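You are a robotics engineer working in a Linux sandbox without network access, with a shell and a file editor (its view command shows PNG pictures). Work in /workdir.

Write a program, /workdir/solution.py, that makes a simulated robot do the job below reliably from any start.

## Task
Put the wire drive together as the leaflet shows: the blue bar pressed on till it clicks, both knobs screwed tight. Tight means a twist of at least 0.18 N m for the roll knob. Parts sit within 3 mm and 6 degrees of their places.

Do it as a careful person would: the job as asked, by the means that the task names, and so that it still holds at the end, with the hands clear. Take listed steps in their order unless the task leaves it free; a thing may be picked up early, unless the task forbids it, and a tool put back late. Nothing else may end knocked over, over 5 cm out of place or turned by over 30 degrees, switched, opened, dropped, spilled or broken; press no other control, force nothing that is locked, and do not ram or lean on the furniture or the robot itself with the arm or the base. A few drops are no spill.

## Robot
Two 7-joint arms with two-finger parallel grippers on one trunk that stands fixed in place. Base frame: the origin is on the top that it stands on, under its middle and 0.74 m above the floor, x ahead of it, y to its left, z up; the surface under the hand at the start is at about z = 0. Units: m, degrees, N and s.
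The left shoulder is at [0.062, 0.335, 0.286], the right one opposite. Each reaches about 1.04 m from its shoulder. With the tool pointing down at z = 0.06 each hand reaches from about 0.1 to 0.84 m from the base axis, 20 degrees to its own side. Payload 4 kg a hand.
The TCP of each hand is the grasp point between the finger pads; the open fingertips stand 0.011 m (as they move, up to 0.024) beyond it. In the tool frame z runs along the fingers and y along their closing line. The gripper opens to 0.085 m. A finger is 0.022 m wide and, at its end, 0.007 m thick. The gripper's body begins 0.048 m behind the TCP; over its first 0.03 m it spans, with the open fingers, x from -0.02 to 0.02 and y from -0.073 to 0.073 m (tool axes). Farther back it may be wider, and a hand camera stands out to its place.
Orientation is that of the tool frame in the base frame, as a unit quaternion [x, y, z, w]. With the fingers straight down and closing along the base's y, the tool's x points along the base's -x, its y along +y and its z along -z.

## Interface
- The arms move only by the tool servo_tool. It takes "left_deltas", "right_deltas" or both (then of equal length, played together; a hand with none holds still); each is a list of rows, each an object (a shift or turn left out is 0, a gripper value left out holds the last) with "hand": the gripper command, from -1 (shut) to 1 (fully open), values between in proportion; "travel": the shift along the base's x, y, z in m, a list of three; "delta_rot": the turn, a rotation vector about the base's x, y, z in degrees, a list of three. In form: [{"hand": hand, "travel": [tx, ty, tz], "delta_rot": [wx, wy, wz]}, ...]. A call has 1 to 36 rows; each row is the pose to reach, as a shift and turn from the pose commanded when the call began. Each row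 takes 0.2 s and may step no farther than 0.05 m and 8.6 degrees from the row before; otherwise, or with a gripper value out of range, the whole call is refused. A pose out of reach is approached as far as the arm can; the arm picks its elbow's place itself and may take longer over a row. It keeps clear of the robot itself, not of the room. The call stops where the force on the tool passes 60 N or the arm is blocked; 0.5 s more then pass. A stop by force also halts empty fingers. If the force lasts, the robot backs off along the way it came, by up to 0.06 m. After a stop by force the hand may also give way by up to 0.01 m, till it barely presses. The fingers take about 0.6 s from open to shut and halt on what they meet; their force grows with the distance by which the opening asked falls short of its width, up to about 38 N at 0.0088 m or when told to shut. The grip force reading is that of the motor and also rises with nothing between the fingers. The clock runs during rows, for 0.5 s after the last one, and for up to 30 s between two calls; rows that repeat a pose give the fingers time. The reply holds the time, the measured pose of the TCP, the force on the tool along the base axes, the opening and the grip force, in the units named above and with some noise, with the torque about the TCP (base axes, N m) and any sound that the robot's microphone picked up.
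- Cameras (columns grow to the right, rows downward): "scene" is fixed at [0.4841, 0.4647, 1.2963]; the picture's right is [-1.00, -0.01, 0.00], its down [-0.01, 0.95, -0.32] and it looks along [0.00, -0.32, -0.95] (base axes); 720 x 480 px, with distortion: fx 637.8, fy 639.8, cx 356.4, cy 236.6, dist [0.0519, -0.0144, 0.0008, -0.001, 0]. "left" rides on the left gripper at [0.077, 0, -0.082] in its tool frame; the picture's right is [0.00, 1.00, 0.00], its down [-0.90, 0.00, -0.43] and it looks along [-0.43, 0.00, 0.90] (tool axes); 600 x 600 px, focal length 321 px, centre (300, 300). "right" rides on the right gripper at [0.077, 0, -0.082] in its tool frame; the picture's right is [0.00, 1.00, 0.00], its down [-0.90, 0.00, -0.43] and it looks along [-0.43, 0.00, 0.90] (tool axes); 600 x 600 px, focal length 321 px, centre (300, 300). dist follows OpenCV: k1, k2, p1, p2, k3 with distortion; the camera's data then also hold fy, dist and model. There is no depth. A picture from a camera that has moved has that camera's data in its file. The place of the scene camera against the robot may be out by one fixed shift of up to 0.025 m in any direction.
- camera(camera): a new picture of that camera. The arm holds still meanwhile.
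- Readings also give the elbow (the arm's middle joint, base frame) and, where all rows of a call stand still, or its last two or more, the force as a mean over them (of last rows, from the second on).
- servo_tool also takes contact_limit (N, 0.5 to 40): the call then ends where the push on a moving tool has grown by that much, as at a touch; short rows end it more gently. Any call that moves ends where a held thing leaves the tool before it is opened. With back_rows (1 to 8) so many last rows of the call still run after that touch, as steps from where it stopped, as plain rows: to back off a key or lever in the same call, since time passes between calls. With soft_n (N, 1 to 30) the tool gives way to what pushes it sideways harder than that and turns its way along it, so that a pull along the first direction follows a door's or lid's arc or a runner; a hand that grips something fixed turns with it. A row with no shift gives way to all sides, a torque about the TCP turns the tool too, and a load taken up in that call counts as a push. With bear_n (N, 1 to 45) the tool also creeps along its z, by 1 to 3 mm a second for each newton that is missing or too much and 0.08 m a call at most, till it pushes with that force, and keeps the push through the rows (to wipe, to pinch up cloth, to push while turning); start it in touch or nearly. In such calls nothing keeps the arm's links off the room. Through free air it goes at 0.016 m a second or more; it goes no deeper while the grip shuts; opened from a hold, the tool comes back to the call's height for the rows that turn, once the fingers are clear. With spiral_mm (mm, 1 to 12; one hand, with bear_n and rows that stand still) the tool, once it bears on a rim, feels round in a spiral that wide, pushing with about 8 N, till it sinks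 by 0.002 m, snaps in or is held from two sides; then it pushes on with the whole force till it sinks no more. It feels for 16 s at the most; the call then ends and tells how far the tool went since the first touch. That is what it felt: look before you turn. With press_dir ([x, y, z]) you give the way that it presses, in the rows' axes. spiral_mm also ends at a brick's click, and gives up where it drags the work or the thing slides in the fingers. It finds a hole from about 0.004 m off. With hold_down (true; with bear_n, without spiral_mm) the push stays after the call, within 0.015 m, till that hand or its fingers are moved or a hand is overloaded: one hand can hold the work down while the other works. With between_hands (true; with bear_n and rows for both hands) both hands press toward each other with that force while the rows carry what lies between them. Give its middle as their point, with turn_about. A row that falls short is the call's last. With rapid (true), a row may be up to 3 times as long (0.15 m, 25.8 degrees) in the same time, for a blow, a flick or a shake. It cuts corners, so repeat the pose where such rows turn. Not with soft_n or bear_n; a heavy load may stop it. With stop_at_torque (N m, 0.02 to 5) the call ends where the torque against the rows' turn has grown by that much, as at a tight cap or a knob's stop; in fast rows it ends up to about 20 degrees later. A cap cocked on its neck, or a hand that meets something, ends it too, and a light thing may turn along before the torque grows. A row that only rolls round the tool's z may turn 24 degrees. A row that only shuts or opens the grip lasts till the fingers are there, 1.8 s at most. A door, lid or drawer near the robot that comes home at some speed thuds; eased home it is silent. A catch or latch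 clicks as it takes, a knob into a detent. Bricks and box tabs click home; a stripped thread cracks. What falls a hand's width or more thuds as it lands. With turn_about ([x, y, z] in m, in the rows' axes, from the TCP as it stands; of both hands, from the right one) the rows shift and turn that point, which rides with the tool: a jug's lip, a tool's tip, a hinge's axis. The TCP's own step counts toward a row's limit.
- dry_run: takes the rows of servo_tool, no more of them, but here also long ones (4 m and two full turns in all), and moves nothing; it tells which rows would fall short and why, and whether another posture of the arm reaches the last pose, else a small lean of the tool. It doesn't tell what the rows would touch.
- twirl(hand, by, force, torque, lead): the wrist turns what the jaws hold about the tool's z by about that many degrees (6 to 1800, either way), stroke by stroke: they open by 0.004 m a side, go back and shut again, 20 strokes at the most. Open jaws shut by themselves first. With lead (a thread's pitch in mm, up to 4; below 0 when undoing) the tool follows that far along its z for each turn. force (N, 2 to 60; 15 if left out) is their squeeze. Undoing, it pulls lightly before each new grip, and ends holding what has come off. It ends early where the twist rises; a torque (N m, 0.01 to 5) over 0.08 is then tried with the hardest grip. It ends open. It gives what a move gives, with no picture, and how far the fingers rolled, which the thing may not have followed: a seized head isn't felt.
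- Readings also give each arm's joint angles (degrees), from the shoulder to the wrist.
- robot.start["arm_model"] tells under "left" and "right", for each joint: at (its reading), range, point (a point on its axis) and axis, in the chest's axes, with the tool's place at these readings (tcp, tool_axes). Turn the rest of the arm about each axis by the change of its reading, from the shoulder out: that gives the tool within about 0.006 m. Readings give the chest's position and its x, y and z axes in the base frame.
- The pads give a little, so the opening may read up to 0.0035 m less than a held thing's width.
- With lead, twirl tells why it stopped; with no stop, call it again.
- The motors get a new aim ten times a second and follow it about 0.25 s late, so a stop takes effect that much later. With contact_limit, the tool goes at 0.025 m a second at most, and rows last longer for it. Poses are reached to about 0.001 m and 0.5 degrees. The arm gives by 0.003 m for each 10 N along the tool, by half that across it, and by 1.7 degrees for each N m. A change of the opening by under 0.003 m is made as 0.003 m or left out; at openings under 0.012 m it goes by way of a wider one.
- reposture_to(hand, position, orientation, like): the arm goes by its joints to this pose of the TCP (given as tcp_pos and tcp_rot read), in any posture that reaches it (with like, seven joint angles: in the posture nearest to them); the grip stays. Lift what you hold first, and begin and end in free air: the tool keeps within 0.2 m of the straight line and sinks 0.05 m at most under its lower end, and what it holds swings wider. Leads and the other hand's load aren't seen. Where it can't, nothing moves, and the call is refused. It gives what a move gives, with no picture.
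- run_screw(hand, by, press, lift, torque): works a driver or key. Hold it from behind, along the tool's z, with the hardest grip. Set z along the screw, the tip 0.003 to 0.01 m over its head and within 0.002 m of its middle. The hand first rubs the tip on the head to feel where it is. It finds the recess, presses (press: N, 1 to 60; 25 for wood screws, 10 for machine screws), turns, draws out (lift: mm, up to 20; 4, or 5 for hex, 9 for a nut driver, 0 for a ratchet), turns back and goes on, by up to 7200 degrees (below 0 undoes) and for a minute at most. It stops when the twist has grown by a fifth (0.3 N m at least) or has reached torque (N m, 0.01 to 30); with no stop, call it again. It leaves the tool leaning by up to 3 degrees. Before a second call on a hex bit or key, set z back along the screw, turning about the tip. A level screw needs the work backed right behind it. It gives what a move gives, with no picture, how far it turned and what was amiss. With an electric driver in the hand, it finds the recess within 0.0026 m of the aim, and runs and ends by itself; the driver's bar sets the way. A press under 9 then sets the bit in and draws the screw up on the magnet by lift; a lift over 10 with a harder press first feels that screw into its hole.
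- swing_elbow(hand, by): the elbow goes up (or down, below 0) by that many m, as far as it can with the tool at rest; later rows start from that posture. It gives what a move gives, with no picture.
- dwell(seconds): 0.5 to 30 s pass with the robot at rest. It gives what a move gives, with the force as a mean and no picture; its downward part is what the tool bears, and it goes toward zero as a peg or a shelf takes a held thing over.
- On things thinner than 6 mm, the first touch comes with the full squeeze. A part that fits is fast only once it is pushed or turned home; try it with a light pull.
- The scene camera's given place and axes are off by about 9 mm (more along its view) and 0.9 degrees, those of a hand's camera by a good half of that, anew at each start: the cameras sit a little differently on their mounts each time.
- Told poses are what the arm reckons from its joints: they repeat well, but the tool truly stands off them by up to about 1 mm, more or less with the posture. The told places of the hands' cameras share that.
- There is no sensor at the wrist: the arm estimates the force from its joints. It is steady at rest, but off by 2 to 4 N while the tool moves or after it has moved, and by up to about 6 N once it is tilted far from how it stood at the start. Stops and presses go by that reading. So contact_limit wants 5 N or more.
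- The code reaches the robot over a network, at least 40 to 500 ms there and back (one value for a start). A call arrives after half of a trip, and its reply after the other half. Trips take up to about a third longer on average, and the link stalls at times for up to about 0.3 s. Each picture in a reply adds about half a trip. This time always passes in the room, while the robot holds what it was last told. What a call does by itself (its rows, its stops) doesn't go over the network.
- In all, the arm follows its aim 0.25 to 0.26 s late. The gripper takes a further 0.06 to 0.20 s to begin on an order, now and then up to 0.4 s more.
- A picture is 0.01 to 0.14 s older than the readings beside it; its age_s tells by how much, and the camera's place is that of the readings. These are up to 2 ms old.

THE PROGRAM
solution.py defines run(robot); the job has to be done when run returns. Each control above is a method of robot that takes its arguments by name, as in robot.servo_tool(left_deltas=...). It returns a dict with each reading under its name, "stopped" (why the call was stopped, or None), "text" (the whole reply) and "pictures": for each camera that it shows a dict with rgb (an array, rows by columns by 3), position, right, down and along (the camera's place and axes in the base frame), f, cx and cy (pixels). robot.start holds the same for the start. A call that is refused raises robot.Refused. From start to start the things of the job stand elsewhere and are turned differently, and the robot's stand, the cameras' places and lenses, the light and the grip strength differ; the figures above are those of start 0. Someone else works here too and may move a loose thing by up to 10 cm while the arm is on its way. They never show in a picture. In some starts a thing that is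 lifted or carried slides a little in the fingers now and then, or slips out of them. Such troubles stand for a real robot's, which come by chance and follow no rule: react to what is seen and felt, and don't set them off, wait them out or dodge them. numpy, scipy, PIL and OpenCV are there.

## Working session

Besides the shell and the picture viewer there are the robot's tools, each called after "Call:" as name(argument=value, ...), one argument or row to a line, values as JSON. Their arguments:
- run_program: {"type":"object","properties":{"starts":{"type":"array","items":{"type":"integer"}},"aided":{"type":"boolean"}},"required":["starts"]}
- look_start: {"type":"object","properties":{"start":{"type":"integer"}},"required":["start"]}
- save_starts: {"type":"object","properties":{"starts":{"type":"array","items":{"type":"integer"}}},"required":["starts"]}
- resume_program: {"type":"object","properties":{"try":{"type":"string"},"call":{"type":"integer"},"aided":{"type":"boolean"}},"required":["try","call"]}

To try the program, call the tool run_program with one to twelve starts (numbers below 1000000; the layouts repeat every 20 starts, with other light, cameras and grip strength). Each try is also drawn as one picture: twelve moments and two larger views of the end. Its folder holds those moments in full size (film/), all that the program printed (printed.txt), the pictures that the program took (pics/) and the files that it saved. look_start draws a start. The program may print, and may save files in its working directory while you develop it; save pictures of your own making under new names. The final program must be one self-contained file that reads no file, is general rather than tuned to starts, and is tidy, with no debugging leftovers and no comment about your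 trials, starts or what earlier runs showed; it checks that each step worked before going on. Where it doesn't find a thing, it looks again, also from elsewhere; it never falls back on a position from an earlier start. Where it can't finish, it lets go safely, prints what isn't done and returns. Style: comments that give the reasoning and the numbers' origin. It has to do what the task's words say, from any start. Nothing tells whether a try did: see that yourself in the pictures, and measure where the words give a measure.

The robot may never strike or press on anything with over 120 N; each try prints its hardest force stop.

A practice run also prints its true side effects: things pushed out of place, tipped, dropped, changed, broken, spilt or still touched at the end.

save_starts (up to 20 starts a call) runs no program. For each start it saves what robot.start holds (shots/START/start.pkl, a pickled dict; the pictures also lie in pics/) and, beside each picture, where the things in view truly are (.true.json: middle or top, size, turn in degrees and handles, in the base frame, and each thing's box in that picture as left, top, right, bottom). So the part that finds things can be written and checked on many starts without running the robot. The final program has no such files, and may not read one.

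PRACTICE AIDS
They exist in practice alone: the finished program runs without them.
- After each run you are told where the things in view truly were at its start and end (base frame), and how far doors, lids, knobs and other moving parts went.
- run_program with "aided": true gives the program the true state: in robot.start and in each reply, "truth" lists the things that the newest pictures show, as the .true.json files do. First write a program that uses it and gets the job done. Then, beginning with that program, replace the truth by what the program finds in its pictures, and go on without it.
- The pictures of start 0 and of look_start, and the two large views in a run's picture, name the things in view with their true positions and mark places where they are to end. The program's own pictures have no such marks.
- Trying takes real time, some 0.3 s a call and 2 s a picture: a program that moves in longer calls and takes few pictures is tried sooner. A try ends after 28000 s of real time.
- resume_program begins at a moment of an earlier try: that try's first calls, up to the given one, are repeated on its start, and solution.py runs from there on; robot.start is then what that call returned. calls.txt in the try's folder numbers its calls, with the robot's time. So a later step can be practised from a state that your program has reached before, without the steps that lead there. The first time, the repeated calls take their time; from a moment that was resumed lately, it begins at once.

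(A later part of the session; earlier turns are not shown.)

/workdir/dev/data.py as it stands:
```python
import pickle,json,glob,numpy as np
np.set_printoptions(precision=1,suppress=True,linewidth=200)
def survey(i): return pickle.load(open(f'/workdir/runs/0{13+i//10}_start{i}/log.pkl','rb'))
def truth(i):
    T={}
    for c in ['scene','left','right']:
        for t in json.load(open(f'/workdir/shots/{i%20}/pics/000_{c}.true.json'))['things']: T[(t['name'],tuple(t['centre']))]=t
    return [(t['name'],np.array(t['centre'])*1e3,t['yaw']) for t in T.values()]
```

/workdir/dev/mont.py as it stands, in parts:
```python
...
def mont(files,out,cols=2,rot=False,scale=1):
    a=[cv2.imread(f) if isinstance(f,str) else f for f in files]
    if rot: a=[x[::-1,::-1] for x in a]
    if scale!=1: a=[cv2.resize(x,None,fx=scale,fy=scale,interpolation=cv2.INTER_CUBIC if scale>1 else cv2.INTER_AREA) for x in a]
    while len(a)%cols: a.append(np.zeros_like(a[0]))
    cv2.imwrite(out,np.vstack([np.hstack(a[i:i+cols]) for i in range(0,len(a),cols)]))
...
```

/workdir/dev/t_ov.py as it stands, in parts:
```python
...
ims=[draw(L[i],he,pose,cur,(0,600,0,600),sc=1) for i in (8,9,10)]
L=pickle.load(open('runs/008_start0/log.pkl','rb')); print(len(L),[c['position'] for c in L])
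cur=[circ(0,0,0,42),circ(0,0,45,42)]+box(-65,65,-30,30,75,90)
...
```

View /workdir/pics/t.png

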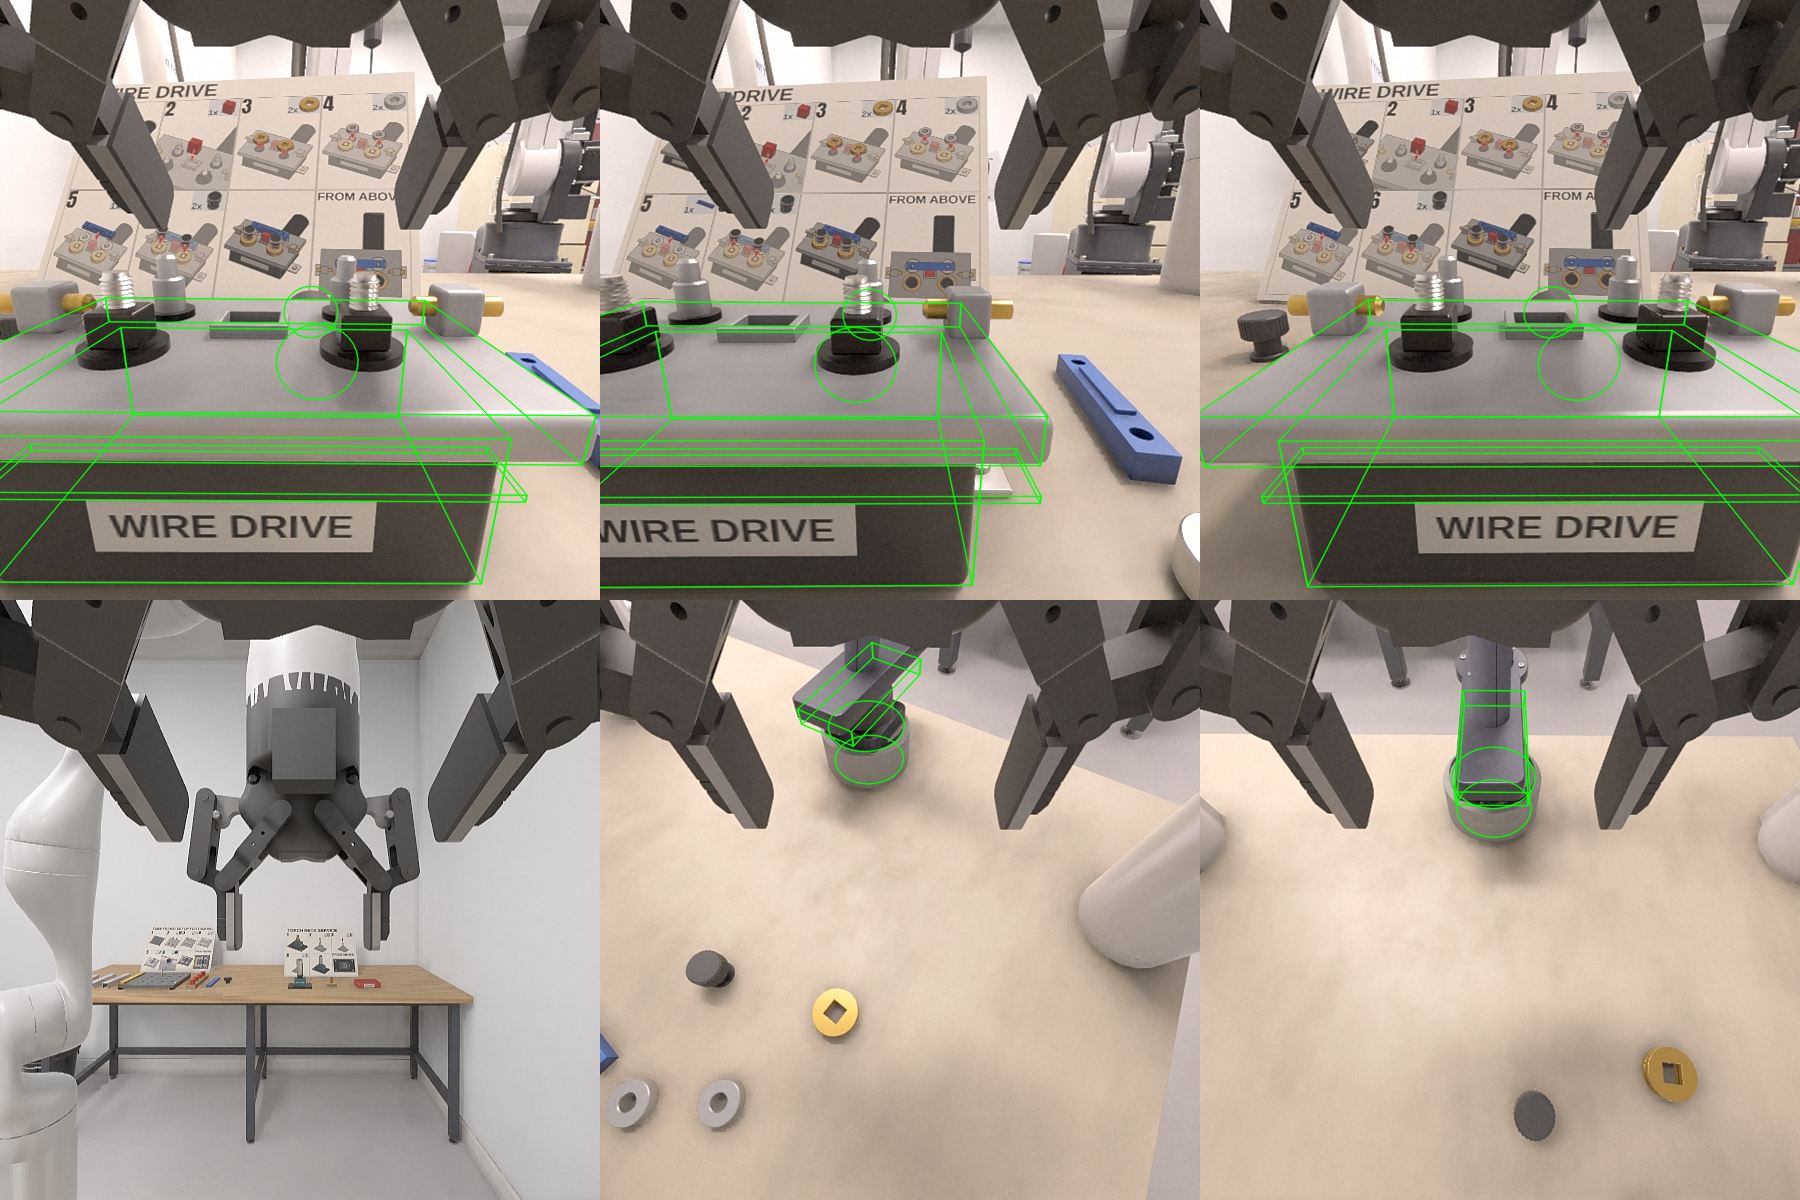

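```bash
mkdir -p /workdir/src; cd /workdir; cat > src/a_geometry.py <<'E'
"""Put the wire drive together as its leaflet shows.

Both hand cameras survey the table for the leaflet and the drive's housing. The hand on the
leaflet's open side then does the work and the other one is parked. Its camera is calibrated
on the housing, and every part is measured on the table, again in the fingers, and once more
in its place. Parts that lie too far out, too close to something, or on their side are first
stood on a free spot.

Lengths are in mm and angles in degrees; only the calls to the robot use metres. A pose is a
4 x 4 matrix. Sizes of things and of the hand were measured in hand-camera pictures.
"""
import itertools
from collections import namedtuple

import cv2
import numpy as np
from numpy.linalg import inv, norm
from scipy.optimize import least_squares
from scipy.spatial.transform import Rotation

UP = np.array([0.0, 0.0, 1.0])


class Setback(Exception):
    """One attempt failed; the step may be tried again."""


class Unfinished(Exception):
    """The job cannot be finished."""


# ---------------------------------------------------------------------------- geometry

def shift(x=0.0, y=0.0, z=0.0):
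    pose = np.eye(4)
    pose[:3, 3] = x, y, z
    return pose


def turn(x=0.0, y=0.0, z=0.0):
    """The turn given by a rotation vector."""
    pose = np.eye(4)
    pose[:3, :3] = Rotation.from_rotvec([x, y, z], degrees=True).as_matrix()
    return pose


def nudge(values):
    return shift(*values[:3]) @ turn(*values[3:6])


def turn_of(pose):
    return Rotation.from_matrix(pose[:3, :3]).as_rotvec(degrees=True)


def yaw_of(pose):
    return np.degrees(np.arctan2(pose[1, 0], pose[0, 0]))


def apply(pose, points):
    return points @ pose[:3, :3].T + pose[:3, 3]


def unit(vector):
    return vector / np.maximum(norm(vector, axis=-1, keepdims=True), 1e-9)


def angle_between(a, b):
    return np.degrees(np.arctan2(norm(np.cross(a, b)), a @ b))


def apart(a, b):
    """Distance between the origins of two poses."""
    return norm(a[:3, 3] - b[:3, 3])


def circle(count):
    angles = np.linspace(0, 2 * np.pi, count, endpoint=False)
    return np.c_[np.cos(angles), np.sin(angles), np.zeros(count)]


class Solid:
    """A box, or a drum round its own z axis."""

    def __init__(self, pose, half, is_round=False):
        self.pose, self.half, self.is_round = pose, np.array(half, float), is_round

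    def moved(self, pose):
        return Solid(pose @ self.pose, self.half, self.is_round)

    def grown(self, margin):
        return Solid(self.pose, self.half + margin, self.is_round)

    def local(self, points):
        return (points - self.pose[:3, 3]) @ self.pose[:3, :3]

    def distance(self, points):
        """Distance of points from the surface, negative inside."""
        local = self.local(points)
        over = np.abs(local) - self.half
        if self.is_round:
            over = np.c_[np.hypot(local[:, 0], local[:, 1]) - self.half[0], over[:, 2]]
        return norm(np.maximum(over, 0), axis=1) + np.minimum(over.max(1), 0)

    def hides(self, points, eye):
        """Which lines of sight from the eye to the points pass through the solid."""
        start = self.local(eye)
        way = self.local(points) - start + 1e-9
        low, high = (-self.half - start) / way, (self.half - start) / way
        enter, leave = np.minimum(low, high), np.maximum(low, high)
        if self.is_round:
            square = (way[:, :2] ** 2).sum(1)
            middle = -(way[:, :2] @ start[:2]) / square
            outside = (start[:2] @ start[:2] - self.half[0] ** 2) / square
            chord = np.sqrt(np.maximum(middle ** 2 - outside, 0))
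            enter[:, :2], leave[:, :2] = (middle - chord)[:, None], (middle + chord)[:, None]
        enter, leave = enter.max(1), leave.min(1)
        return (enter < leave) & (enter < 1) & (leave > 0)

    def corners(self):
        if self.is_round:
            signs = np.vstack([circle(24) + UP, circle(24) - UP])
        else:
            signs = np.array(list(itertools.product((-1, 1), repeat=3)))
        return apply(self.pose, signs * self.half)

    def skin(self, step):
        """Points on the surface, no more than about `step` apart."""
        ticks = [np.linspace(-1, 1, int(np.ceil(2 * half / step)) + 1) for half in self.half]
        grid = np.stack(np.meshgrid(*ticks), -1).reshape(-1, 3)
        grid = grid[np.abs(grid).max(1) == 1]
        if self.is_round:
            grid[:, :2] = unit(grid[:, :2]) * np.abs(grid[:, :2]).max(1, keepdims=True)
        return apply(self.pose, grid * self.half)

    def rims(self):
        """Points along the edges, the edges' directions and the two faces' normals (own axes)."""
        if self.is_round:
            out = np.tile(circle(int(3 * self.half[0]) + 8), (2, 1))
            ends = np.repeat([UP, -UP], len(out) // 2, axis=0)
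            return (out + ends) * self.half, np.cross(UP, out), out, ends
        rows = []
        for axis, one, two in itertools.product(range(3), (-1, 1), (-1, 1)):
            along, first, second = np.roll(np.eye(3), -axis, axis=0) * [[1], [one], [two]]
            for share in np.linspace(-0.8, 0.8, int(min(self.half[axis], 20)) + 1):
                rows.append([(share * along + first + second) * self.half, along, first, second])
        return np.array(rows).transpose(1, 0, 2)

    def edges(self, eye, creases):
        """Points and directions of the outline, and of the creases between two seen faces."""
        eye = self.local(eye)
        points, along, first, second = self.rims()
        sight = unit(eye - points)
        one, two = (first * sight).sum(1), (second * sight).sum(1)
        # A face seen nearly edge-on puts its crease too close to the outline to tell apart.
        shown = (one * two < 0) | (creases & (np.minimum(one, two) > 0.2))
        points, along = points[shown], along[shown]
        if self.is_round and np.hypot(*eye[:2]) > 2 * self.half[0] and self.half[2] > 3:
            share = self.half[0] / np.hypot(*eye[:2])
            toward = unit(eye * [1, 1, 0])
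            for side, level in itertools.product((-1, 1), (-0.6, 0, 0.6)):
                out = share * toward + side * np.sqrt(1 - share ** 2) * np.cross(UP, toward)
                points = np.vstack([points, (out + level * UP) * self.half])
                along = np.vstack([along, UP])
        return apply(self.pose, points), along @ self.pose[:3, :3].T

    def mouth(self):
        """Points and directions of the upper rim, for a solid that stands for a hole."""
        points, along, first, second = self.rims()
        upper = (first + second)[:, 2] > 0
        return apply(self.pose, points[upper]), along[upper] @ self.pose[:3, :3].T


def box(x0, x1, y0, y1, z0, z1):
    low, high = np.minimum([x0, y0, z0], [x1, y1, z1]), np.maximum([x0, y0, z0], [x1, y1, z1])
    return Solid(shift(*(low + high) / 2), (high - low) / 2)


def block(length, width, z0, z1, x=0.0, y=0.0):
    return box(x - length / 2, x + length / 2, y - width / 2, y + width / 2, z0, z1)


def drum(radius, z0, z1, x=0.0, y=0.0):
    return Solid(shift(x, y, (z0 + z1) / 2), (radius, radius, (z1 - z0) / 2), True)


def rod(radius, start, end):
    way = np.subtract(end, start)
    axis = unit(np.cross(UP, way)) * angle_between(UP, way)
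    pose = shift(*np.add(start, end) / 2) @ turn(*axis)
    return Solid(pose, (radius, radius, norm(way) / 2), True)


def placed(solids, pose, margin=0.0):
    return [solid.moved(pose).grown(margin) for solid in solids]


def hidden_by(solids, points, eye):
    hidden = np.zeros(len(points), bool)
    for solid in solids:
        hidden |= solid.hides(points, eye)
    return hidden


# ---------------------------------------------------------------------------- the things

class Shape:
    """Solids, the holes in their tops, and which of them show as edges in a picture."""

    def __init__(self, solids, holes=(), traced=None):
        self.solids, self.holes, self.traced = solids, holes, traced

    def edges(self, eye):
        pieces = [solid.edges(eye, creases=not self.traced) for solid in self.traced or self.solids]
        pieces += [hole.mouth() for hole in self.holes]
        points, along = (np.vstack(column) for column in zip(*pieces))
        shown = ~hidden_by([solid.grown(-0.3) for solid in self.solids], points, eye)
        return points[shown], along[shown]


# The housing's frame: origin on the table under the guide's socket, x along the wire, y away
# from the motor. Its place is measured on the four black collars and the socket's mouth.
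SHAFTS, PINS = [(34, 19.1), (-34, 19.1)], [(34, -15.5), (-34, -15.5)]
PIN_TOP = 80.5
COLLARS = ([drum(11.9, 58, 61, *at) for at in SHAFTS] + [drum(8.9, 58, 61, *at) for at in PINS])
HOUSING = Shape(
    [box(-76, 76, -44, 47, 0, 58), block(196, 26, 0, 6), block(25, 18.5, 58, 62.2),
     rod(21, (-25, -125, 28), (-25, -40, 28)), *COLLARS]
    + [solid for at in SHAFTS for solid in (block(12.6, 12.6, 61, 71, *at), drum(4, 71, PIN_TOP, *at))]
    + [solid for at in PINS for solid in (drum(5.6, 61, 73.5, *at), drum(3.4, 73.5, PIN_TOP, *at))]
    + [solid for side in (-1, 1) for solid in (block(14, 14, 58, 73, 69 * side),
                                               rod(3, (52 * side, 0, 67), (85 * side, 0, 67)))],
    holes=[block(19.2, 13.1, 58, 62.2)], traced=COLLARS)

# The leaflet is an A3 board, 265 high, that leans back by 30 degrees on a foot. Its frame:
# origin in the middle of the board's lower edge, x along that edge, y to the back.
LEAFLET_LENGTH, LEAFLET_LEAN = 420, 30


def leaflet_solids(length):
    return [box(-length / 2, length / 2, 0, 6, 0, 306).moved(turn(x=-LEAFLET_LEAN)),
            box(-length / 2, length / 2, 0, 195, 0, 4)]


# The robot's own post with its clamp and pole, and the feet of the arms.
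STAND = [drum(52, 0, 72), box(-75, 66, -33, 33, 70, 97), drum(45, 97, 400, -55),
         drum(50, 0, 300, 60, 335), drum(50, 0, 300, 60, -335)]

# How a part is held when it is put in its place: the tool's yaw on the housing, the width
# between the pads, and the fingertips' middle from the middle of the part's underside.
Hold = namedtuple('Hold', 'yaw width tips')


class Kind(Shape):
    """A kind of part. Its frame has its origin in the middle of the part, z up."""

    def __init__(self, name, solids, holes, period, seats, holds, topples, two_sided=False):
        self.height = max(solid.corners()[:, 2].max() for solid in solids)
        centred = shift(z=-self.height / 2)
        super().__init__(placed(solids, centred), placed(holes, centred))
        self.name, self.holds, self.two_sided = name, holds, two_sided
        self.period = period  # it looks and fits the same after this turn; 0 if it is round
        self.seats = [shift(x, y, z + self.height / 2) for x, y, z in seats]
        self.corners = np.vstack([solid.corners() for solid in self.solids])
        self.rests = [self.resting(pose) for pose in [np.eye(4), *topples]]

    def resting(self, pose):
        """The same pose, raised or lowered till the part touches the table."""
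        return shift(z=-apply(pose, self.corners)[:, 2].min()) @ pose


# The holds keep the fingers off what is already there: beside the rolls they are shifted out
# of the wire's line, and on the bar they are shifted past the guide.
GUIDE = Kind('wire guide', [block(18, 12, 0, 26)], [], 180, [(0, 0, 58)],
             [Hold(yaw, 18 if yaw % 180 else 12, (0, 0, 9)) for yaw in (0, 90, 180, 270)],
             [turn(x=90), turn(y=90)])
DRIVE = Kind('drive roll', [drum(18, 0, 12)], [block(13.9, 13.9, 0, 12)], 90,
             [(*at, 61) for at in SHAFTS], [Hold(yaw, 36, (0, 4, 3)) for yaw in (90, 270)],
             [turn(y=90)], two_sided=True)
PRESSURE = Kind('pressure roll', [drum(15, 0, 12)], [drum(6.2, 0, 12)], 0,
                [(*at, 61) for at in PINS], [Hold(yaw, 30, (0, -5, 3)) for yaw in (90, 270)],
                [turn(y=90)], two_sided=True)
BAR = Kind('keeper bar', [block(92, 16, 0, 14), block(46, 8, 14, 16)],
           [drum(4, 0, 14, x) for x in (-34, 34)], 180, [(0, -15.5, 74)],
           [Hold(0, 16, (22, 0, 3)), Hold(180, 16, (-22, 0, 3))], [turn(x=90)])
KNOB = Kind('roll knob', [drum(11, 0, 3), drum(8, 3, 17), drum(13.5, 17, 31)], [], 0,
            [(*at, 73) for at in SHAFTS], [Hold(yaw, 27, (0, 0, 19)) for yaw in (90, 270)],
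            [turn(y=86), turn(y=180)])
KINDS = [GUIDE, DRIVE, PRESSURE, BAR, KNOB]  # the leaflet's order


class Part:
    def __init__(self, kind, pose, detail=0.0):
        self.kind, self.pose = kind, pose
        self.detail = detail  # pixels per mm of the picture in which it was measured

    def solids(self, margin=0.0):
        return placed(self.kind.solids, self.pose, margin)

    def is_upright(self):
        return self.pose[2, 2] > 0.95


# ---------------------------------------------------------------------------- the hand

DOWN = turn(y=180)  # the tool pointing down, closing along y, its camera toward -x
FULLY_OPEN = 85.0
PAD_HALF_WIDTH = 11.0


def fingertip(opening):
    """How far the fingertips stand beyond the TCP; they swing on links 57 mm long."""
    return min(np.sqrt(57.1 ** 2 - (opening / 2 - 4.9) ** 2) - 32, 24.0)


def finger_solids(opening, tip=None):
    """Pads, their backings and the knuckles, in the tool's frame."""
    tip, half = tip or fingertip(opening), opening / 2
    return [box(-x, x, side * half, side * (half + thick), tip - back, tip - front)
            for side in (-1, 1)
            for x, thick, back, front in ((PAD_HALF_WIDTH, 7.5, 38, 0), (7.5, 14.5, 46, 6.5),
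                                          (19, 36, 80, 43))]


# Linkage, body, the box on its back, the camera, and the wrist's housing.
PALM = [block(42, 148, -100, -48), drum(46, -310, -80), box(-58, -30, -19, 19, -123, -82),
        box(40, 101, -17, 17, -140, -80), box(0, 86, -46, 46, -176, -139)]
E
cat > src/b_vision.py <<'E'


# ---------------------------------------------------------------------------- pictures

class View:
    """A picture of a hand camera, with the pose and opening of that hand."""

    def __init__(self, picture, arm):
        self.rgb = picture['rgb'].astype(np.float32)
        self.focal = picture['f']
        self.centre = np.array([picture['cx'], picture['cy']]) - 0.5  # pixels count from their middles
        axes = np.array([picture['right'], picture['down'], picture['along']]).T
        self.told = shift(*np.array(picture['position']) * 1000)
        self.told[:3, :3] = Rotation.from_matrix(axes).as_matrix()
        self.arm, self.tool, self.opening = arm, arm.pose, arm.opening

    @property
    def pose(self):
        return self.told @ self.arm.mount

    @property
    def eye(self):
        return self.pose[:3, 3]

    def hand(self, margin):
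        return placed(finger_solids(self.opening) + PALM[:2], self.tool, margin)

    def pixels(self, points):
        """Project points that are given in the camera's frame."""
        return points[..., :2] / np.maximum(points[..., 2:], 1) * self.focal + self.centre

    def project(self, points):
        return self.pixels(apply(inv(self.pose), points))

    def rays(self, pixels):
        flat = (pixels - self.centre) / self.focal
        return unit(np.c_[flat, np.ones(len(flat))] @ self.pose[:3, :3].T)

    def on_level(self, pixels, z):
        """Where the pixels' rays come down to height z; very far off if they never do."""
        rays = self.rays(pixels)
        return self.eye + rays * ((z - self.eye[2]) / np.minimum(rays[:, 2], -1e-3))[:, None]

    def detail_at(self, point):
        return self.focal / norm(point - self.eye)

    def inside(self, pixels, border=0):
        return ((pixels > border) & (pixels < np.array(self.rgb.shape[1::-1]) - 1 - border)).all(-1)

    def sample(self, pixels, image=None):
        """The picture's values at a two-dimensional array of pixels."""
        return cv2.remap(self.rgb if image is None else image, pixels.astype(np.float32), None,
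                         cv2.INTER_LINEAR, borderMode=cv2.BORDER_REPLICATE)

    def silhouette(self, solids):
        mask = np.zeros(self.rgb.shape[:2], np.uint8)
        for solid in solids:
            corners = np.round(self.project(solid.corners()) * 16).astype(np.int32)
            cv2.fillConvexPoly(mask, cv2.convexHull(corners), 1, shift=4)
        return mask

    def expected_edges(self, shape, in_camera, others):
        """The shape's edge points that nothing hides, with their pixels and normals there."""
        points, along = shape.edges(inv(in_camera)[:3, 3])
        pixels = self.pixels(apply(in_camera, points))
        tangents = unit(self.pixels(apply(in_camera, points + 0.1 * along)) - pixels)
        shown = self.inside(pixels, 8)
        shown &= ~hidden_by(others + self.hand(1.0), apply(self.pose @ in_camera, points), self.eye)
        return points[shown], pixels[shown], (tangents[:, ::-1] * [-1, 1])[shown]

    def find_edges(self, pixels, normals, reach):
        """Offset and strength of the best step in colour within `reach` pixels along each normal."""
        offsets = np.arange(-reach - 2, reach + 2.01, 0.25)
        lines = pixels[:, None] + offsets[:, None] * normals[:, None]
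        beside = (normals[:, ::-1] * [-1, 1])[:, None]
        profiles = sum(self.sample(lines + side * beside) for side in (-1, 0, 1)) / 3
        profiles = cv2.GaussianBlur(profiles, (9, 1), 2.0)
        steps = norm(profiles[:, 10:-6] - profiles[:, 6:-10], axis=2)
        offsets = offsets[8:-8]
        before, here, after = steps[:, :-2], steps[:, 1:-1], steps[:, 2:]
        peaks = np.where((here >= before) & (here > after), here, 0)
        rows = np.arange(len(pixels))
        best = (peaks * np.exp(-(offsets[1:-1] / reach) ** 2)).argmax(1)
        bend = np.minimum((before - 2 * here + after)[rows, best], -1e-6)
        between = np.clip(0.5 * (before - after)[rows, best] / bend, -0.5, 0.5)
        return offsets[1:-1][best] + 0.25 * between, peaks[rows, best]


# ---------------------------------------------------------------------------- fitting shapes

FAINT_EDGE, CLEAR_EDGE = 4.0, 14.0  # grey levels per pixel; the grain stays under the first
Match = namedtuple('Match', 'view points pixels normals weights')


def match_edges(view, shape, in_camera, others, reach):
    points, pixels, normals = view.expected_edges(shape, in_camera, others)
    if len(points) < 8:
        return Match(view, points, pixels, normals, np.zeros(len(points)))
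    offsets, strengths = view.find_edges(pixels, normals, reach)
    weights = np.clip((strengths - FAINT_EDGE) / (CLEAR_EDGE - FAINT_EDGE), 0, 1)
    return Match(view, points, pixels + offsets[:, None] * normals, normals, weights)


def misses(match, in_camera):
    """By how many pixels the shape's edges miss those in the picture."""
    pixels = match.view.pixels(apply(in_camera, match.points))
    return ((pixels - match.pixels) * match.normals).sum(1)


def support(match, in_camera):
    """The share of the expected edge points that the picture bears out."""
    good = (np.abs(misses(match, in_camera)) < 1.0) & (match.weights > 0)
    return good.sum() / max(len(good), 20)


def adjust(matches, in_camera, spread, start=None):
    """The values for which in_camera(values, view) explains the matches best.

    `spread` tells how far each value may be expected to be from zero. Neighbouring edge
    points err together, so each counts as good to a pixel only; stray ones fade out.
    """
    def residuals(values):
        miss = np.concatenate([misses(m, in_camera(values, m.view)) * m.weights for m in matches])
        return np.r_[np.sign(miss) * 0.6 * np.sqrt(np.log1p((miss / 0.6) ** 2)), values / spread]

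    start = np.zeros(len(spread)) if start is None else start
    return least_squares(residuals, start, x_scale=np.minimum(spread, 1.0), max_nfev=20).x


def fit_pose(views, shape, pose, spread, others=(), axes=None, start=None):
    """Refine a pose by small shifts and turns along `axes`; returns it with its support."""
    axes = np.eye(4) if axes is None else axes
    pivot = shift(*pose[:3, 3]) @ shift(*-axes[:3, 3]) @ axes
    spread = np.maximum(spread, 1e-3)

    def in_camera(values, view):
        return inv(view.pose) @ pivot @ nudge(values) @ inv(pivot) @ pose

    values = np.zeros(6) if start is None else start
    for reach in (3.5, 2.5, 1.75):
        matches = [match_edges(view, shape, in_camera(values, view), list(others), reach)
                   for view in views]
        values = adjust(matches, in_camera, spread, values)
    borne_out = np.mean([support(match, in_camera(values, match.view)) for match in matches])
    return views[0].pose @ in_camera(values, views[0]), borne_out


def best_pose(view, shape, poses, others=()):
    """The one of many nearby poses whose edges lie best on the picture's."""
    poses = inv(view.pose) @ np.array(poses)
    points, along = shape.edges(inv(poses[len(poses) // 2])[:3, 3])
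    world = apply(view.pose @ poses[len(poses) // 2], points)
    shown = ~hidden_by(list(others) + view.hand(1.0), world, view.eye)
    if shown.sum() < 8:
        return view.pose @ poses[len(poses) // 2]

    def pixels_of(some):
        return view.pixels(np.einsum('nij,pj->npi', poses[:, :3, :3], some) + poses[:, None, :3, 3])

    pixels = pixels_of(points[shown])
    normals = unit(pixels_of((points + 0.1 * along)[shown]) - pixels)[..., ::-1] * [-1, 1]
    soft = cv2.GaussianBlur(view.rgb, (0, 0), 1.0)
    steps = norm(view.sample(pixels + normals, soft) - view.sample(pixels - normals, soft), axis=2)
    return view.pose @ poses[np.tanh(steps / (2 * CLEAR_EDGE)).mean(1).argmax()]


# ---------------------------------------------------------------------------- finding things

def find_leaflet(views):
    """The leaflet's pose and a length that surely covers it, or None.

    Its print is the only rich pattern over the table, so features matched between pictures
    of one camera lie mostly on one leaning plane.
    """
    sift, features, points = cv2.SIFT_create(contrastThreshold=0.02), [], [np.zeros((0, 3))]
    for view in views:
        spots, looks = sift.detectAndCompute(view.rgb.mean(2).astype(np.uint8), None)
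        if len(spots) > 10:
            features.append((view, view.rays(np.array([spot.pt for spot in spots])), looks))
    for (one, rays_one, looks_one), (two, rays_two, looks_two) in itertools.combinations(features, 2):
        if one.arm is not two.arm:
            continue
        pairs = np.array([(a.queryIdx, a.trainIdx)
                          for a, b in cv2.BFMatcher().knnMatch(looks_one, looks_two, k=2)
                          if a.distance < 0.8 * b.distance], int).reshape(-1, 2)
        first, second, baseline = rays_one[pairs[:, 0]], rays_two[pairs[:, 1]], two.eye - one.eye
        across = np.cross(first, second)
        depth = (np.cross(baseline, second) * across).sum(1) / ((across ** 2).sum(1) + 1e-9)
        meet = (np.abs(unit(across) @ baseline) < 4) & (norm(across, axis=1) > 0.1)
        points.append((one.eye + depth[:, None] * first)[meet & (depth > 100) & (depth < 900)])
    points = np.vstack(points)
    points = points[(points[:, 2] > 20) & (points[:, 2] < 275)]
    if len(points) < 30:
        return None
    planes = []
    for yaw in range(360):
        local = apply(turn(z=-yaw), points)
        foot = local[:, 1] - local[:, 2] * np.tan(np.radians(LEAFLET_LEAN))
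        near = np.abs(foot - foot[:, None]) < 7
        on_plane = near[near.sum(1).argmax()]
        planes.append((on_plane.sum(), yaw, np.median(foot[on_plane]), local[on_plane, 0]))
    count, yaw, foot, along = max(planes, key=lambda plane: plane[0])
    covered = (along >= along[:, None]) & (along <= along[:, None] + LEAFLET_LENGTH)
    along = along[covered[covered.sum(1).argmax()]]
    if count < 30 or np.ptp(along) < 0.7 * LEAFLET_LENGTH:
        return None
    middle = (along.min() + along.max()) / 2
    return turn(z=yaw) @ shift(middle, foot), 2 * LEAFLET_LENGTH - np.ptp(along)


def find_housing(views, leaflet):
    """Likely poses of the housing, best first: a light plate with four dark collars and a dark motor."""
    cell = 3.0
    xs, ys = np.meshgrid(np.arange(0, 900, cell), np.arange(-550, 550, cell))
    level = np.stack([xs, ys, np.full_like(xs, 60)], -1)
    maps = []
    for view in views:
        pixels = view.project(level)
        blocked = hidden_by(leaflet + view.hand(0), level.reshape(-1, 3), view.eye)
        # Glints on the steel are clipped so that they do not outweigh the dark marks.
        grey = np.minimum(view.sample(pixels, cv2.GaussianBlur(view.rgb.mean(2), (0, 0), 0.8)), 150)
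        maps.append((grey, view.inside(pixels) & ~blocked.reshape(xs.shape)))
    ticks = np.arange(-36, 37) * cell
    patch = np.stack([*np.meshgrid(ticks, ticks), np.zeros((len(ticks),) * 2)], -1).reshape(-1, 3)
    yaws, scores = range(0, 360, 10), []
    for yaw in yaws:
        local = apply(turn(z=-yaw), patch)
        motor = block(20, 38, -1, 1, -25, -81).distance(local) < 0
        collars = np.min([collar.distance(local + 60 * UP) for collar in COLLARS], axis=0) < -0.5
        used = motor | (block(120, 82, -1, 1, 0, 1).distance(local) < 0)
        light = ~(motor | collars)
        pattern = unit((light - light[used].mean()) * used).reshape(len(ticks), -1)
        window, total = used.reshape(pattern.shape).astype(np.float32), 0
        for grey, seen in maps:
            sums = cv2.filter2D(grey, -1, window)
            scatter = cv2.filter2D(grey * grey, -1, window) - sums * sums / used.sum()
            likeness = cv2.filter2D(grey, -1, pattern) / np.sqrt(np.abs(scatter) + 100 * used.sum())
            # Uncalibrated cameras disagree by up to 10 mm.
            total = total + cv2.blur(cv2.dilate(np.maximum(likeness * seen, 0) ** 4, None), (5, 5))
        scores.append(total)
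    scores, poses = np.array(scores), []
    for _ in range(3):
        index, row, column = np.unravel_index(scores.argmax(), scores.shape)
        poses.append(shift(xs[row, column], ys[row, column]) @ turn(z=yaws[index]))
        scores[:, np.hypot(xs - xs[row, column], ys - ys[row, column]) < 60] = 0
    return poses


def housing_in(view, guess):
    """The housing's pose as one close picture shows it, starting up to 20 mm and 8 degrees off."""
    steps = np.arange(-20, 21, 2.0)
    pose = best_pose(view, HOUSING, [shift(x, y) @ guess @ turn(z=yaw) for yaw in range(-8, 9, 2)
                                     for x in steps for y in steps])
    return fit_pose([view], HOUSING, pose, (5, 5, 8, 0, 0, 3))


def calibrate(views, sightings):
    """The camera's true seat on the hand and the housing's pose, from several sightings.

    The housing stands on the table, at z = 0. The camera's told place is off by some
    millimetres and half a degree.
    """
    def in_camera(values, view):
        return inv(view.told @ nudge(values)) @ shift(*values[6:8]) @ rough @ turn(z=values[8])

    rough = shift(*sightings[0][:2, 3]) @ turn(z=yaw_of(sightings[0]))
    spread, values = np.array([8, 8, 8, 1, 1, 1, 20, 20, 5.0]), None
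    seen = [inv(view.pose) @ pose for view, pose in zip(views, sightings)]
    for reach in (2.0, 2.5, 1.75):
        matches = [match_edges(view, HOUSING, pose, [], reach) for view, pose in zip(views, seen)]
        values = adjust(matches, in_camera, spread, values)
        seen = [in_camera(values, view) for view in views]
    supports = [support(match, pose) for match, pose in zip(matches, seen)]
    return nudge(values), shift(*values[6:8]) @ rough @ turn(z=values[8]), supports


class Tints:
    """A picture's colours against the table's, which takes out the light's cast and shadows.

    In logarithms of colour ratios the grey and black parts are 0.2 bluer than the beige
    table, brass is 0.5 or more less blue, and the red and blue parts stand out further still.
    """

    def __init__(self, view, fixtures):
        rows, columns = view.rgb.shape[:2]
        coarse = np.stack(np.meshgrid(np.arange(0.5, columns, 2), np.arange(0.5, rows, 2)), -1)
        ground = view.on_level(coarse.reshape(-1, 2), 0)
        free = (norm(ground, axis=1) < 1100) & ~hidden_by(fixtures + view.hand(2.5), ground, view.eye)
        self.free = np.kron(free.reshape(coarse.shape[:2]), np.ones((2, 2))) > 0
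        red, green, blue = np.log(cv2.GaussianBlur(view.rgb, (0, 0), 0.7) + 8).transpose(2, 0, 1)
        channels = [(red + green + blue) / 3, red - green, blue - (red + green) / 2]
        # Floor and walls are bluer than the table, so its tint is found in the yellower pixels.
        usual = np.percentile(channels[2][self.free], 25) if self.free.any() else 0
        plain = (self.free & (np.abs(channels[2] - usual) < 0.09)).astype(np.float32)
        weight = cv2.blur(plain, (121, 121)) + 1e-3
        self.light, self.red, self.blue = (
            channel - (cv2.blur(channel * plain, (121, 121))
                       + 1e-3 * (channel * plain).sum() / max(plain.sum(), 1)) / weight
            for channel in channels)
        self.table = self.free & (np.abs(self.blue) < 0.09) & (np.abs(self.red) < 0.15) & (self.light > -1)

    def of(self, kind):
        """The pixels that may belong to such a part."""
        grey = (self.blue > 0.09) & (self.blue < 0.5) & (self.red < 0.3)
        brass = (self.blue < -0.25) & (self.red < 0.45)
        glint = (self.light > 0.2) & ~self.table
        return self.free & {GUIDE: self.red > 0.45, BAR: self.blue > 0.55, DRIVE: brass | glint,
                            KNOB: (grey & (self.light < -0.3)) | (self.light < -1),
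                            PRESSURE: grey | glint}[kind]


def best_silhouette(view, kind, centre, votes):
    """The resting pose near a pixel whose silhouette gathers the most votes."""
    rests = kind.rests if view.detail_at(view.on_level(centre[None], 0)[0]) > 1.0 else kind.rests[:1]
    best = (-np.inf, None)
    for rest in rests:
        middle = view.on_level(centre[None], rest[2, 3])[0]
        half = int(view.detail_at(middle) * (2.2 * norm(kind.corners, axis=1).max() + 4))
        corner = np.maximum(np.round(centre).astype(int) - half, 0)
        window = np.s_[corner[1]:int(centre[1]) + half, corner[0]:int(centre[0]) + half]
        is_round = kind.solids[0].is_round
        period = 1 if is_round and abs(rest[2, 2]) > 0.9 else 360 if kind is KNOB else 180
        for yaw in range(0, period, 4 if kind is BAR else 10):
            pose = shift(*middle[:2]) @ turn(z=yaw) @ rest
            stamp = view.silhouette(placed(kind.solids, pose))[window]
            left, top, width, height = cv2.boundingRect(stamp)
            if not width:
                continue
            stamp = stamp[top:top + height, left:left + width].astype(np.float32)
            _, gain, _, at = cv2.minMaxLoc(cv2.matchTemplate(votes[window], stamp, cv2.TM_CCORR))
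            # Parts stand upright unless the picture is clearly better explained otherwise.
            gain *= 1.06 if rest is kind.rests[0] else 1.0
            if gain > best[0]:
                moved = view.on_level((centre + at - (left, top))[None], rest[2, 3])[0]
                best = (gain, shift(*(moved - middle)) @ pose)
    return best[1]


def spot_parts(view, tints, fixtures):
    """The loose parts that a picture shows on the table."""
    parts, taken = [], np.zeros(tints.free.shape, bool)
    for kind in (GUIDE, BAR, DRIVE, KNOB, PRESSURE):
        mask = cv2.morphologyEx((tints.of(kind) & ~taken).astype(np.uint8), cv2.MORPH_OPEN, np.ones((2, 2)))
        for contour in cv2.findContours(mask, cv2.RETR_EXTERNAL, cv2.CHAIN_APPROX_NONE)[0]:
            blob = cv2.drawContours(np.zeros_like(mask), [contour], 0, 1, cv2.FILLED) > 0
            for _ in range(2):  # two of a kind may touch
                part = part_in_blob(view, tints, kind, blob & ~taken, taken)
                if part is None:
                    break
                taken |= view.silhouette(part.solids(1.5)) > 0
                parts.append(part)
    for part in parts:
        others = fixtures + [solid for other in parts if other is not part for solid in other.solids()]
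        if part.kind is DRIVE and part.is_upright():
            part.pose = best_pose(view, DRIVE, [part.pose @ turn(z=yaw) for yaw in range(0, 90, 3)], others)
        part.pose, _ = fit_pose([view], part.kind, part.pose, (2, 2, 0, 0, 0, 6), others)
    return parts


def part_in_blob(view, tints, kind, blob, taken):
    """The part whose silhouette fills a blob and has table round it, or None."""
    if blob.sum() < 25:
        return None
    centre = np.argwhere(blob).mean(0)[::-1]
    detail = view.detail_at(view.on_level(centre[None], kind.height / 2)[0])
    footprint = np.prod(np.ptp(kind.corners, axis=0)[:2]) * detail ** 2
    if detail < 0.4 or not 0.25 * footprint < blob.sum() < 6 * footprint:
        return None
    against = tints.table & ~blob & ~taken
    pose = best_silhouette(view, kind, centre, blob.astype(np.float32) - against)
    if pose is None:
        return None
    part = Part(kind, pose, detail)
    body = view.silhouette(part.solids()) > 0
    ring = (view.silhouette(part.solids(9)) > view.silhouette(part.solids(3))) & tints.free & ~taken
    filled, empty = (body & blob).sum(), (body & against).sum()
    if filled < 0.4 * body.sum() or empty > 0.35 * filled or (ring & against).sum() <= 0.6 * ring.sum():
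        return None
    if kind is DRIVE and np.mean(tints.blue[body & blob] < -0.2) < 0.1:
        return None  # all glint and no brass
    if kind in (KNOB, PRESSURE):
        darker = np.median(tints.light[body & blob]) - np.median(tints.light[ring & against])
        if (darker < -0.42) != (kind is KNOB):
            return None
    return part
E
cat > dev/lib.py <<'E'
import sys,glob,pickle,time; sys.path.insert(0,'/workdir/dev')
exec(compile(''.join(open(f).read() for f in sorted(glob.glob('/workdir/src/[a-z]_*.py'))),'/workdir/built.py','exec'))
from data import *; from mont import mont
class FakeArm:
    def __init__(s): s.mount=np.eye(4)
def views_of(L,arms=None,hand='left'):
    arms=arms if arms is not None else {}; V=[]
    for c in L:
        h=c.get('hand',hand); a=arms.setdefault(h,FakeArm()); st=c['state']; a.side=h
        a.pose=shift(*np.array(st[h+'_tcp_pos'])*1e3); a.pose[:3,:3]=Rotation.from_quat(st[h+'_tcp_rot']).as_matrix(); a.opening=st[h+'_grip_width']*1e3
        v=View(c,a); v.tag=c.get('tag'); V.append(v)
    return V
def overlay(v,things,sc=2,crop=None,others=()):
    im=cv2.resize(v.rgb[:,:,::-1].astype(np.uint8),None,fx=sc,fy=sc,interpolation=cv2.INTER_CUBIC)
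    for shape,pose,*col in things:
        _,px,_=v.expected_edges(shape,inv(v.pose)@pose,list(others))
        for u in (px+.5)*sc-.5: cv2.circle(im,tuple((u*16).astype(int).tolist()),int(6*sc),col[0] if col else (0,255,0),-1,cv2.LINE_AA,4)
    if crop is not None:
        u=v.project(crop[0][None])[0]*sc; im=cv2.getRectSubPix(im,(crop[1],crop[1]),tuple(map(float,u)))
    return im
E
cat > dev/t_survey.py <<'E'
exec(open('/workdir/dev/lib.py').read())
out={}
for i in range(20):
    t0=time.time(); V=views_of(survey(i)); pose,length=find_leaflet(V); t1=time.time()
    _,c,yaw=[t for t in truth(i) if t[0]=='leaflet'][0]
    true=shift(*c[:2])@turn(z=yaw)@shift(y=-97); e=inv(true)@pose
    leaf=placed(leaflet_solids(length),pose,8); H=find_housing(V,leaf); out[i]=(pose,length,H[0])
    print(i,'leaf err',e[:2,3],round(yaw_of(e),1),round(length),'housing',H[0][:2,3],round(yaw_of(H[0])),round(t1-t0,1),round(time.time()-t1,1))
pickle.dump(out,open('/tmp/survey.pkl','wb'))
E
python3 dev/t_survey.py
```

```text
0 leaf err [-2.3 -6.8] -0.0 444 housing [534.   8.] 0 0.6 4.5
1 leaf err [-10.8  -4.5] -0.0 443 housing [528.  56.] 0 0.5 4.8
2 leaf err [-6.2 -5.4] -0.0 427 housing [480.  53.] 0 0.6 4.7
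3 leaf err [-18.8   2.4] 0.0 429 housing [531.  -4.] 0 0.5 4.7
4 leaf err [-2.8 -6. ] -0.0 452 housing [258. -52.] 140 0.5 4.7
5 leaf err [-4.8  2.8] -1.0 446 housing [264. -46.] 140 0.7 4.5
6 leaf err [-6.1  5.1] -0.0 448 housing [528.  -4.] 0 0.4 4.7
7 leaf err [ 0.3 -7.5] -1.0 442 housing [525.   2.] 0 0.5 4.5
8 leaf err [-6.5 -4.4] -0.0 439 housing [525.   2.] 0 0.6 4.7
9 leaf err [-18.5  -0. ] -1.0 462 housing [528.  -1.] 0 0.5 4.7
10 leaf err [-13.9  -5. ] 1.0 461 housing [579.  50.] 0 0.5 4.7
11 leaf err [-16.6  -8. ] 0.0 459 housing [531.   5.] 0 0.4 4.5
12 leaf err [-36.6  -4.6] -1.0 426 housing [531.   2.] 0 0.5 4.6
13 leaf err [3.9 6.8] -1.0 423 housing [582. -10.] 0 0.5 4.6
14 leaf err [-8.9  2.5] -0.0 442 housing [528.  -4.] 0 0.5 4.6
15 leaf err [-10.9  -3.9] -1.0 427 housing [525.   2.] 0 0.6 4.8
16 leaf err [-13.6  -8.6] -0.0 438 housing [531.   2.] 0 0.5 4.9
17 leaf err [-12.1   2.2] 1.0 430 housing [579.  -4.] 0 0.5 4.7
18 leaf err [-22.7  -0.9] -1.0 466 housing [534.  53.] 0 0.4 4.6
19 leaf err [-12.8  -1.1] 1.0 444 housing [531.  50.] 0 0.5 4.7
```

```bash
cd /workdir; python3 - <<'E'
s=open('src/b_vision.py').read()
old=s[s.index("    covered = (along >= along[:, None])"):s.index("def find_housing")]
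new='''    first, last = np.percentile(along, [3, 97])  # stray matches lie on the plane too
    if count < 30 or not 0.6 < (last - first) / LEAFLET_LENGTH < 1.05:
        return None
    return turn(z=yaw) @ shift((first + last) / 2, foot), 2 * LEAFLET_LENGTH - (last - first)


'''
open('src/b_vision.py','w').write(s.replace(old,new))
E
cat > dev/t_leaf2.py <<'E'
exec(open('/workdir/dev/lib.py').read())
for i in range(20):
    V=views_of(survey(i)); pose,length=find_leaflet(V)
    _,c,yaw=[t for t in truth(i) if t[0]=='leaflet'][0]
    true=shift(*c[:2])@turn(z=yaw)@shift(y=-97); e=inv(true)@pose
    print(i,'margins',round(length/2-210-e[0,3]),round(length/2-210+e[0,3]),end=' | ')
E
python3 dev/t_leaf2.py
cat > dev/t_cal.py <<'E'
exec(open('/workdir/dev/lib.py').read())
L=pickle.load(open('runs/006_start0/log.pkl','rb'))[:14]; V=views_of(L)
g=shift(534,8)@turn(z=3); S=[]
for v in V:
    t0=time.time(); p,s=housing_in(v,g); S.append(p); print(v.tool[:3,3],round(yaw_of(v.tool)),round(angle_between(v.tool[:3,2],-UP)),p[:3,3],round(yaw_of(p),2),round(s,2),round(time.time()-t0,1))
np.set_printoptions(precision=2)
for idx in (range(14),[k for k in range(14) if angle_between(V[k].tool[:3,2],-UP)<2]):
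    m,h,sup=calibrate([V[k] for k in idx],[S[k] for k in idx]); print(m[:3,3],turn_of(m),h[:3,3],yaw_of(h),np.array(sup))
V[0].arm.mount=m; pickle.dump((m,h),open('/tmp/cal0.pkl','wb'))
for v in V: 
    p,s=fit_pose([v],HOUSING,h,(2,2,0,0,0,0)); print((p-h)[:2,3],end=' ')
mont([overlay(v,[(Shape(HOUSING.solids,HOUSING.holes),h,(255,0,255)),(HOUSING,h)],3,(h[:3,3]+[0,-20,60],900)) for v in V[:2]],'pics/t.png',2)
E
python3 dev/t_cal.py
```

```text
0 margins 35 28 | 1 margins 36 25 | 2 margins 47 10 | 3 margins 44 10 | 4 margins 37 21 | 5 margins 42 25 | 6 margins 48 20 | 7 margins 36 16 | 8 margins 38 16 | 9 margins 60 22 | 10 margins 40 18 | 11 margins 53 10 | 12 margins 49 11 | 13 margins 27 11 | 14 margins 37 37 | 15 margins 34 25 | 16 margins 40 11 | 17 margins 29 13 | 18 margins 59 6 | 19 margins 39 19 | [559.6   0.3 119.7] 180 0 [535.    5.   -3.2] 0.07 1.0 0.4
[528.9   0.6 160.1] 180 0 [535.1   5.4  -3.7] 0.11 0.99 0.3
[528.9   0.3 130.2] -180 20 [535.3   5.   -1.2] 0.22 0.99 0.3
[550.6  21.6 119.6] -135 0 [528.8   7.2  -3.4] 0.01 0.98 0.3
[528.7  30.1 120.6] -90 0 [522.8   4.4  -3.2] 0.01 0.99 0.3
[528.7   0.8 129.7] -90 25 [522.9   5.   -0.8] 0.04 0.96 0.3
[529.5  50.7 130. ] -90 20 [522.9   3.2  -4.8] -0.01 1.0 0.4
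[507.7  21.9 120.2] -45 0 [520.9  -1.8  -3.1] 0.12 0.99 0.3
[498.8   0.9 119.8] 0 0 [523.7  -7.8  -3.3] 0.09 0.98 0.4
[529.5  -0.2 130. ] 0 25 [523.2  -7.9  -0.6] 0.23 0.99 0.3
[507.4 -20.3 120.2] 45 0 [529.7  -9.8  -3.4] 0.07 0.99 0.4
[529.2 -29.8 119.7] 90 0 [535.9  -6.8  -3.2] 0.01 1.0 0.4
[528.6   0.1 130.2] 90 30 [535.8  -7.2  -0.3] 0.17 0.99 0.3
[529.2   0.9 169.4] 90 0 [536.2  -7.   -3.4] -0.02 0.99 0.4
[-5.41 -3.04 -5.46] [ 0.2  -0.35 -0.17] [529.33  -1.27   0.  ] 0.10385952404306752 [1.   0.99 0.9  0.98 0.99 0.97 0.98 0.99 0.98 0.99 0.98 1.   0.69 0.99]
[-5.18 -3.56 -5.48] [ 0.03 -0.41 -0.28] [529.33  -1.29   0.  ] 0.20621224159343843 [1.   0.99 0.99 0.99 1.   0.99 0.99 1.   0.99]
[ 0.05 -0.12] [-0.09 -0.04] [-0.5  -0.13] [-0.01 -0.06] [-0.13  0.13] [-0.05 -0.41] [0.13 0.34] [-0.02  0.06] [ 0.1  -0.12] [ 0.26 -0.2 ] [-0.13  0.06] [0.14 0.13] [0.06 0.85] [ 0.04 -0.04] 
```

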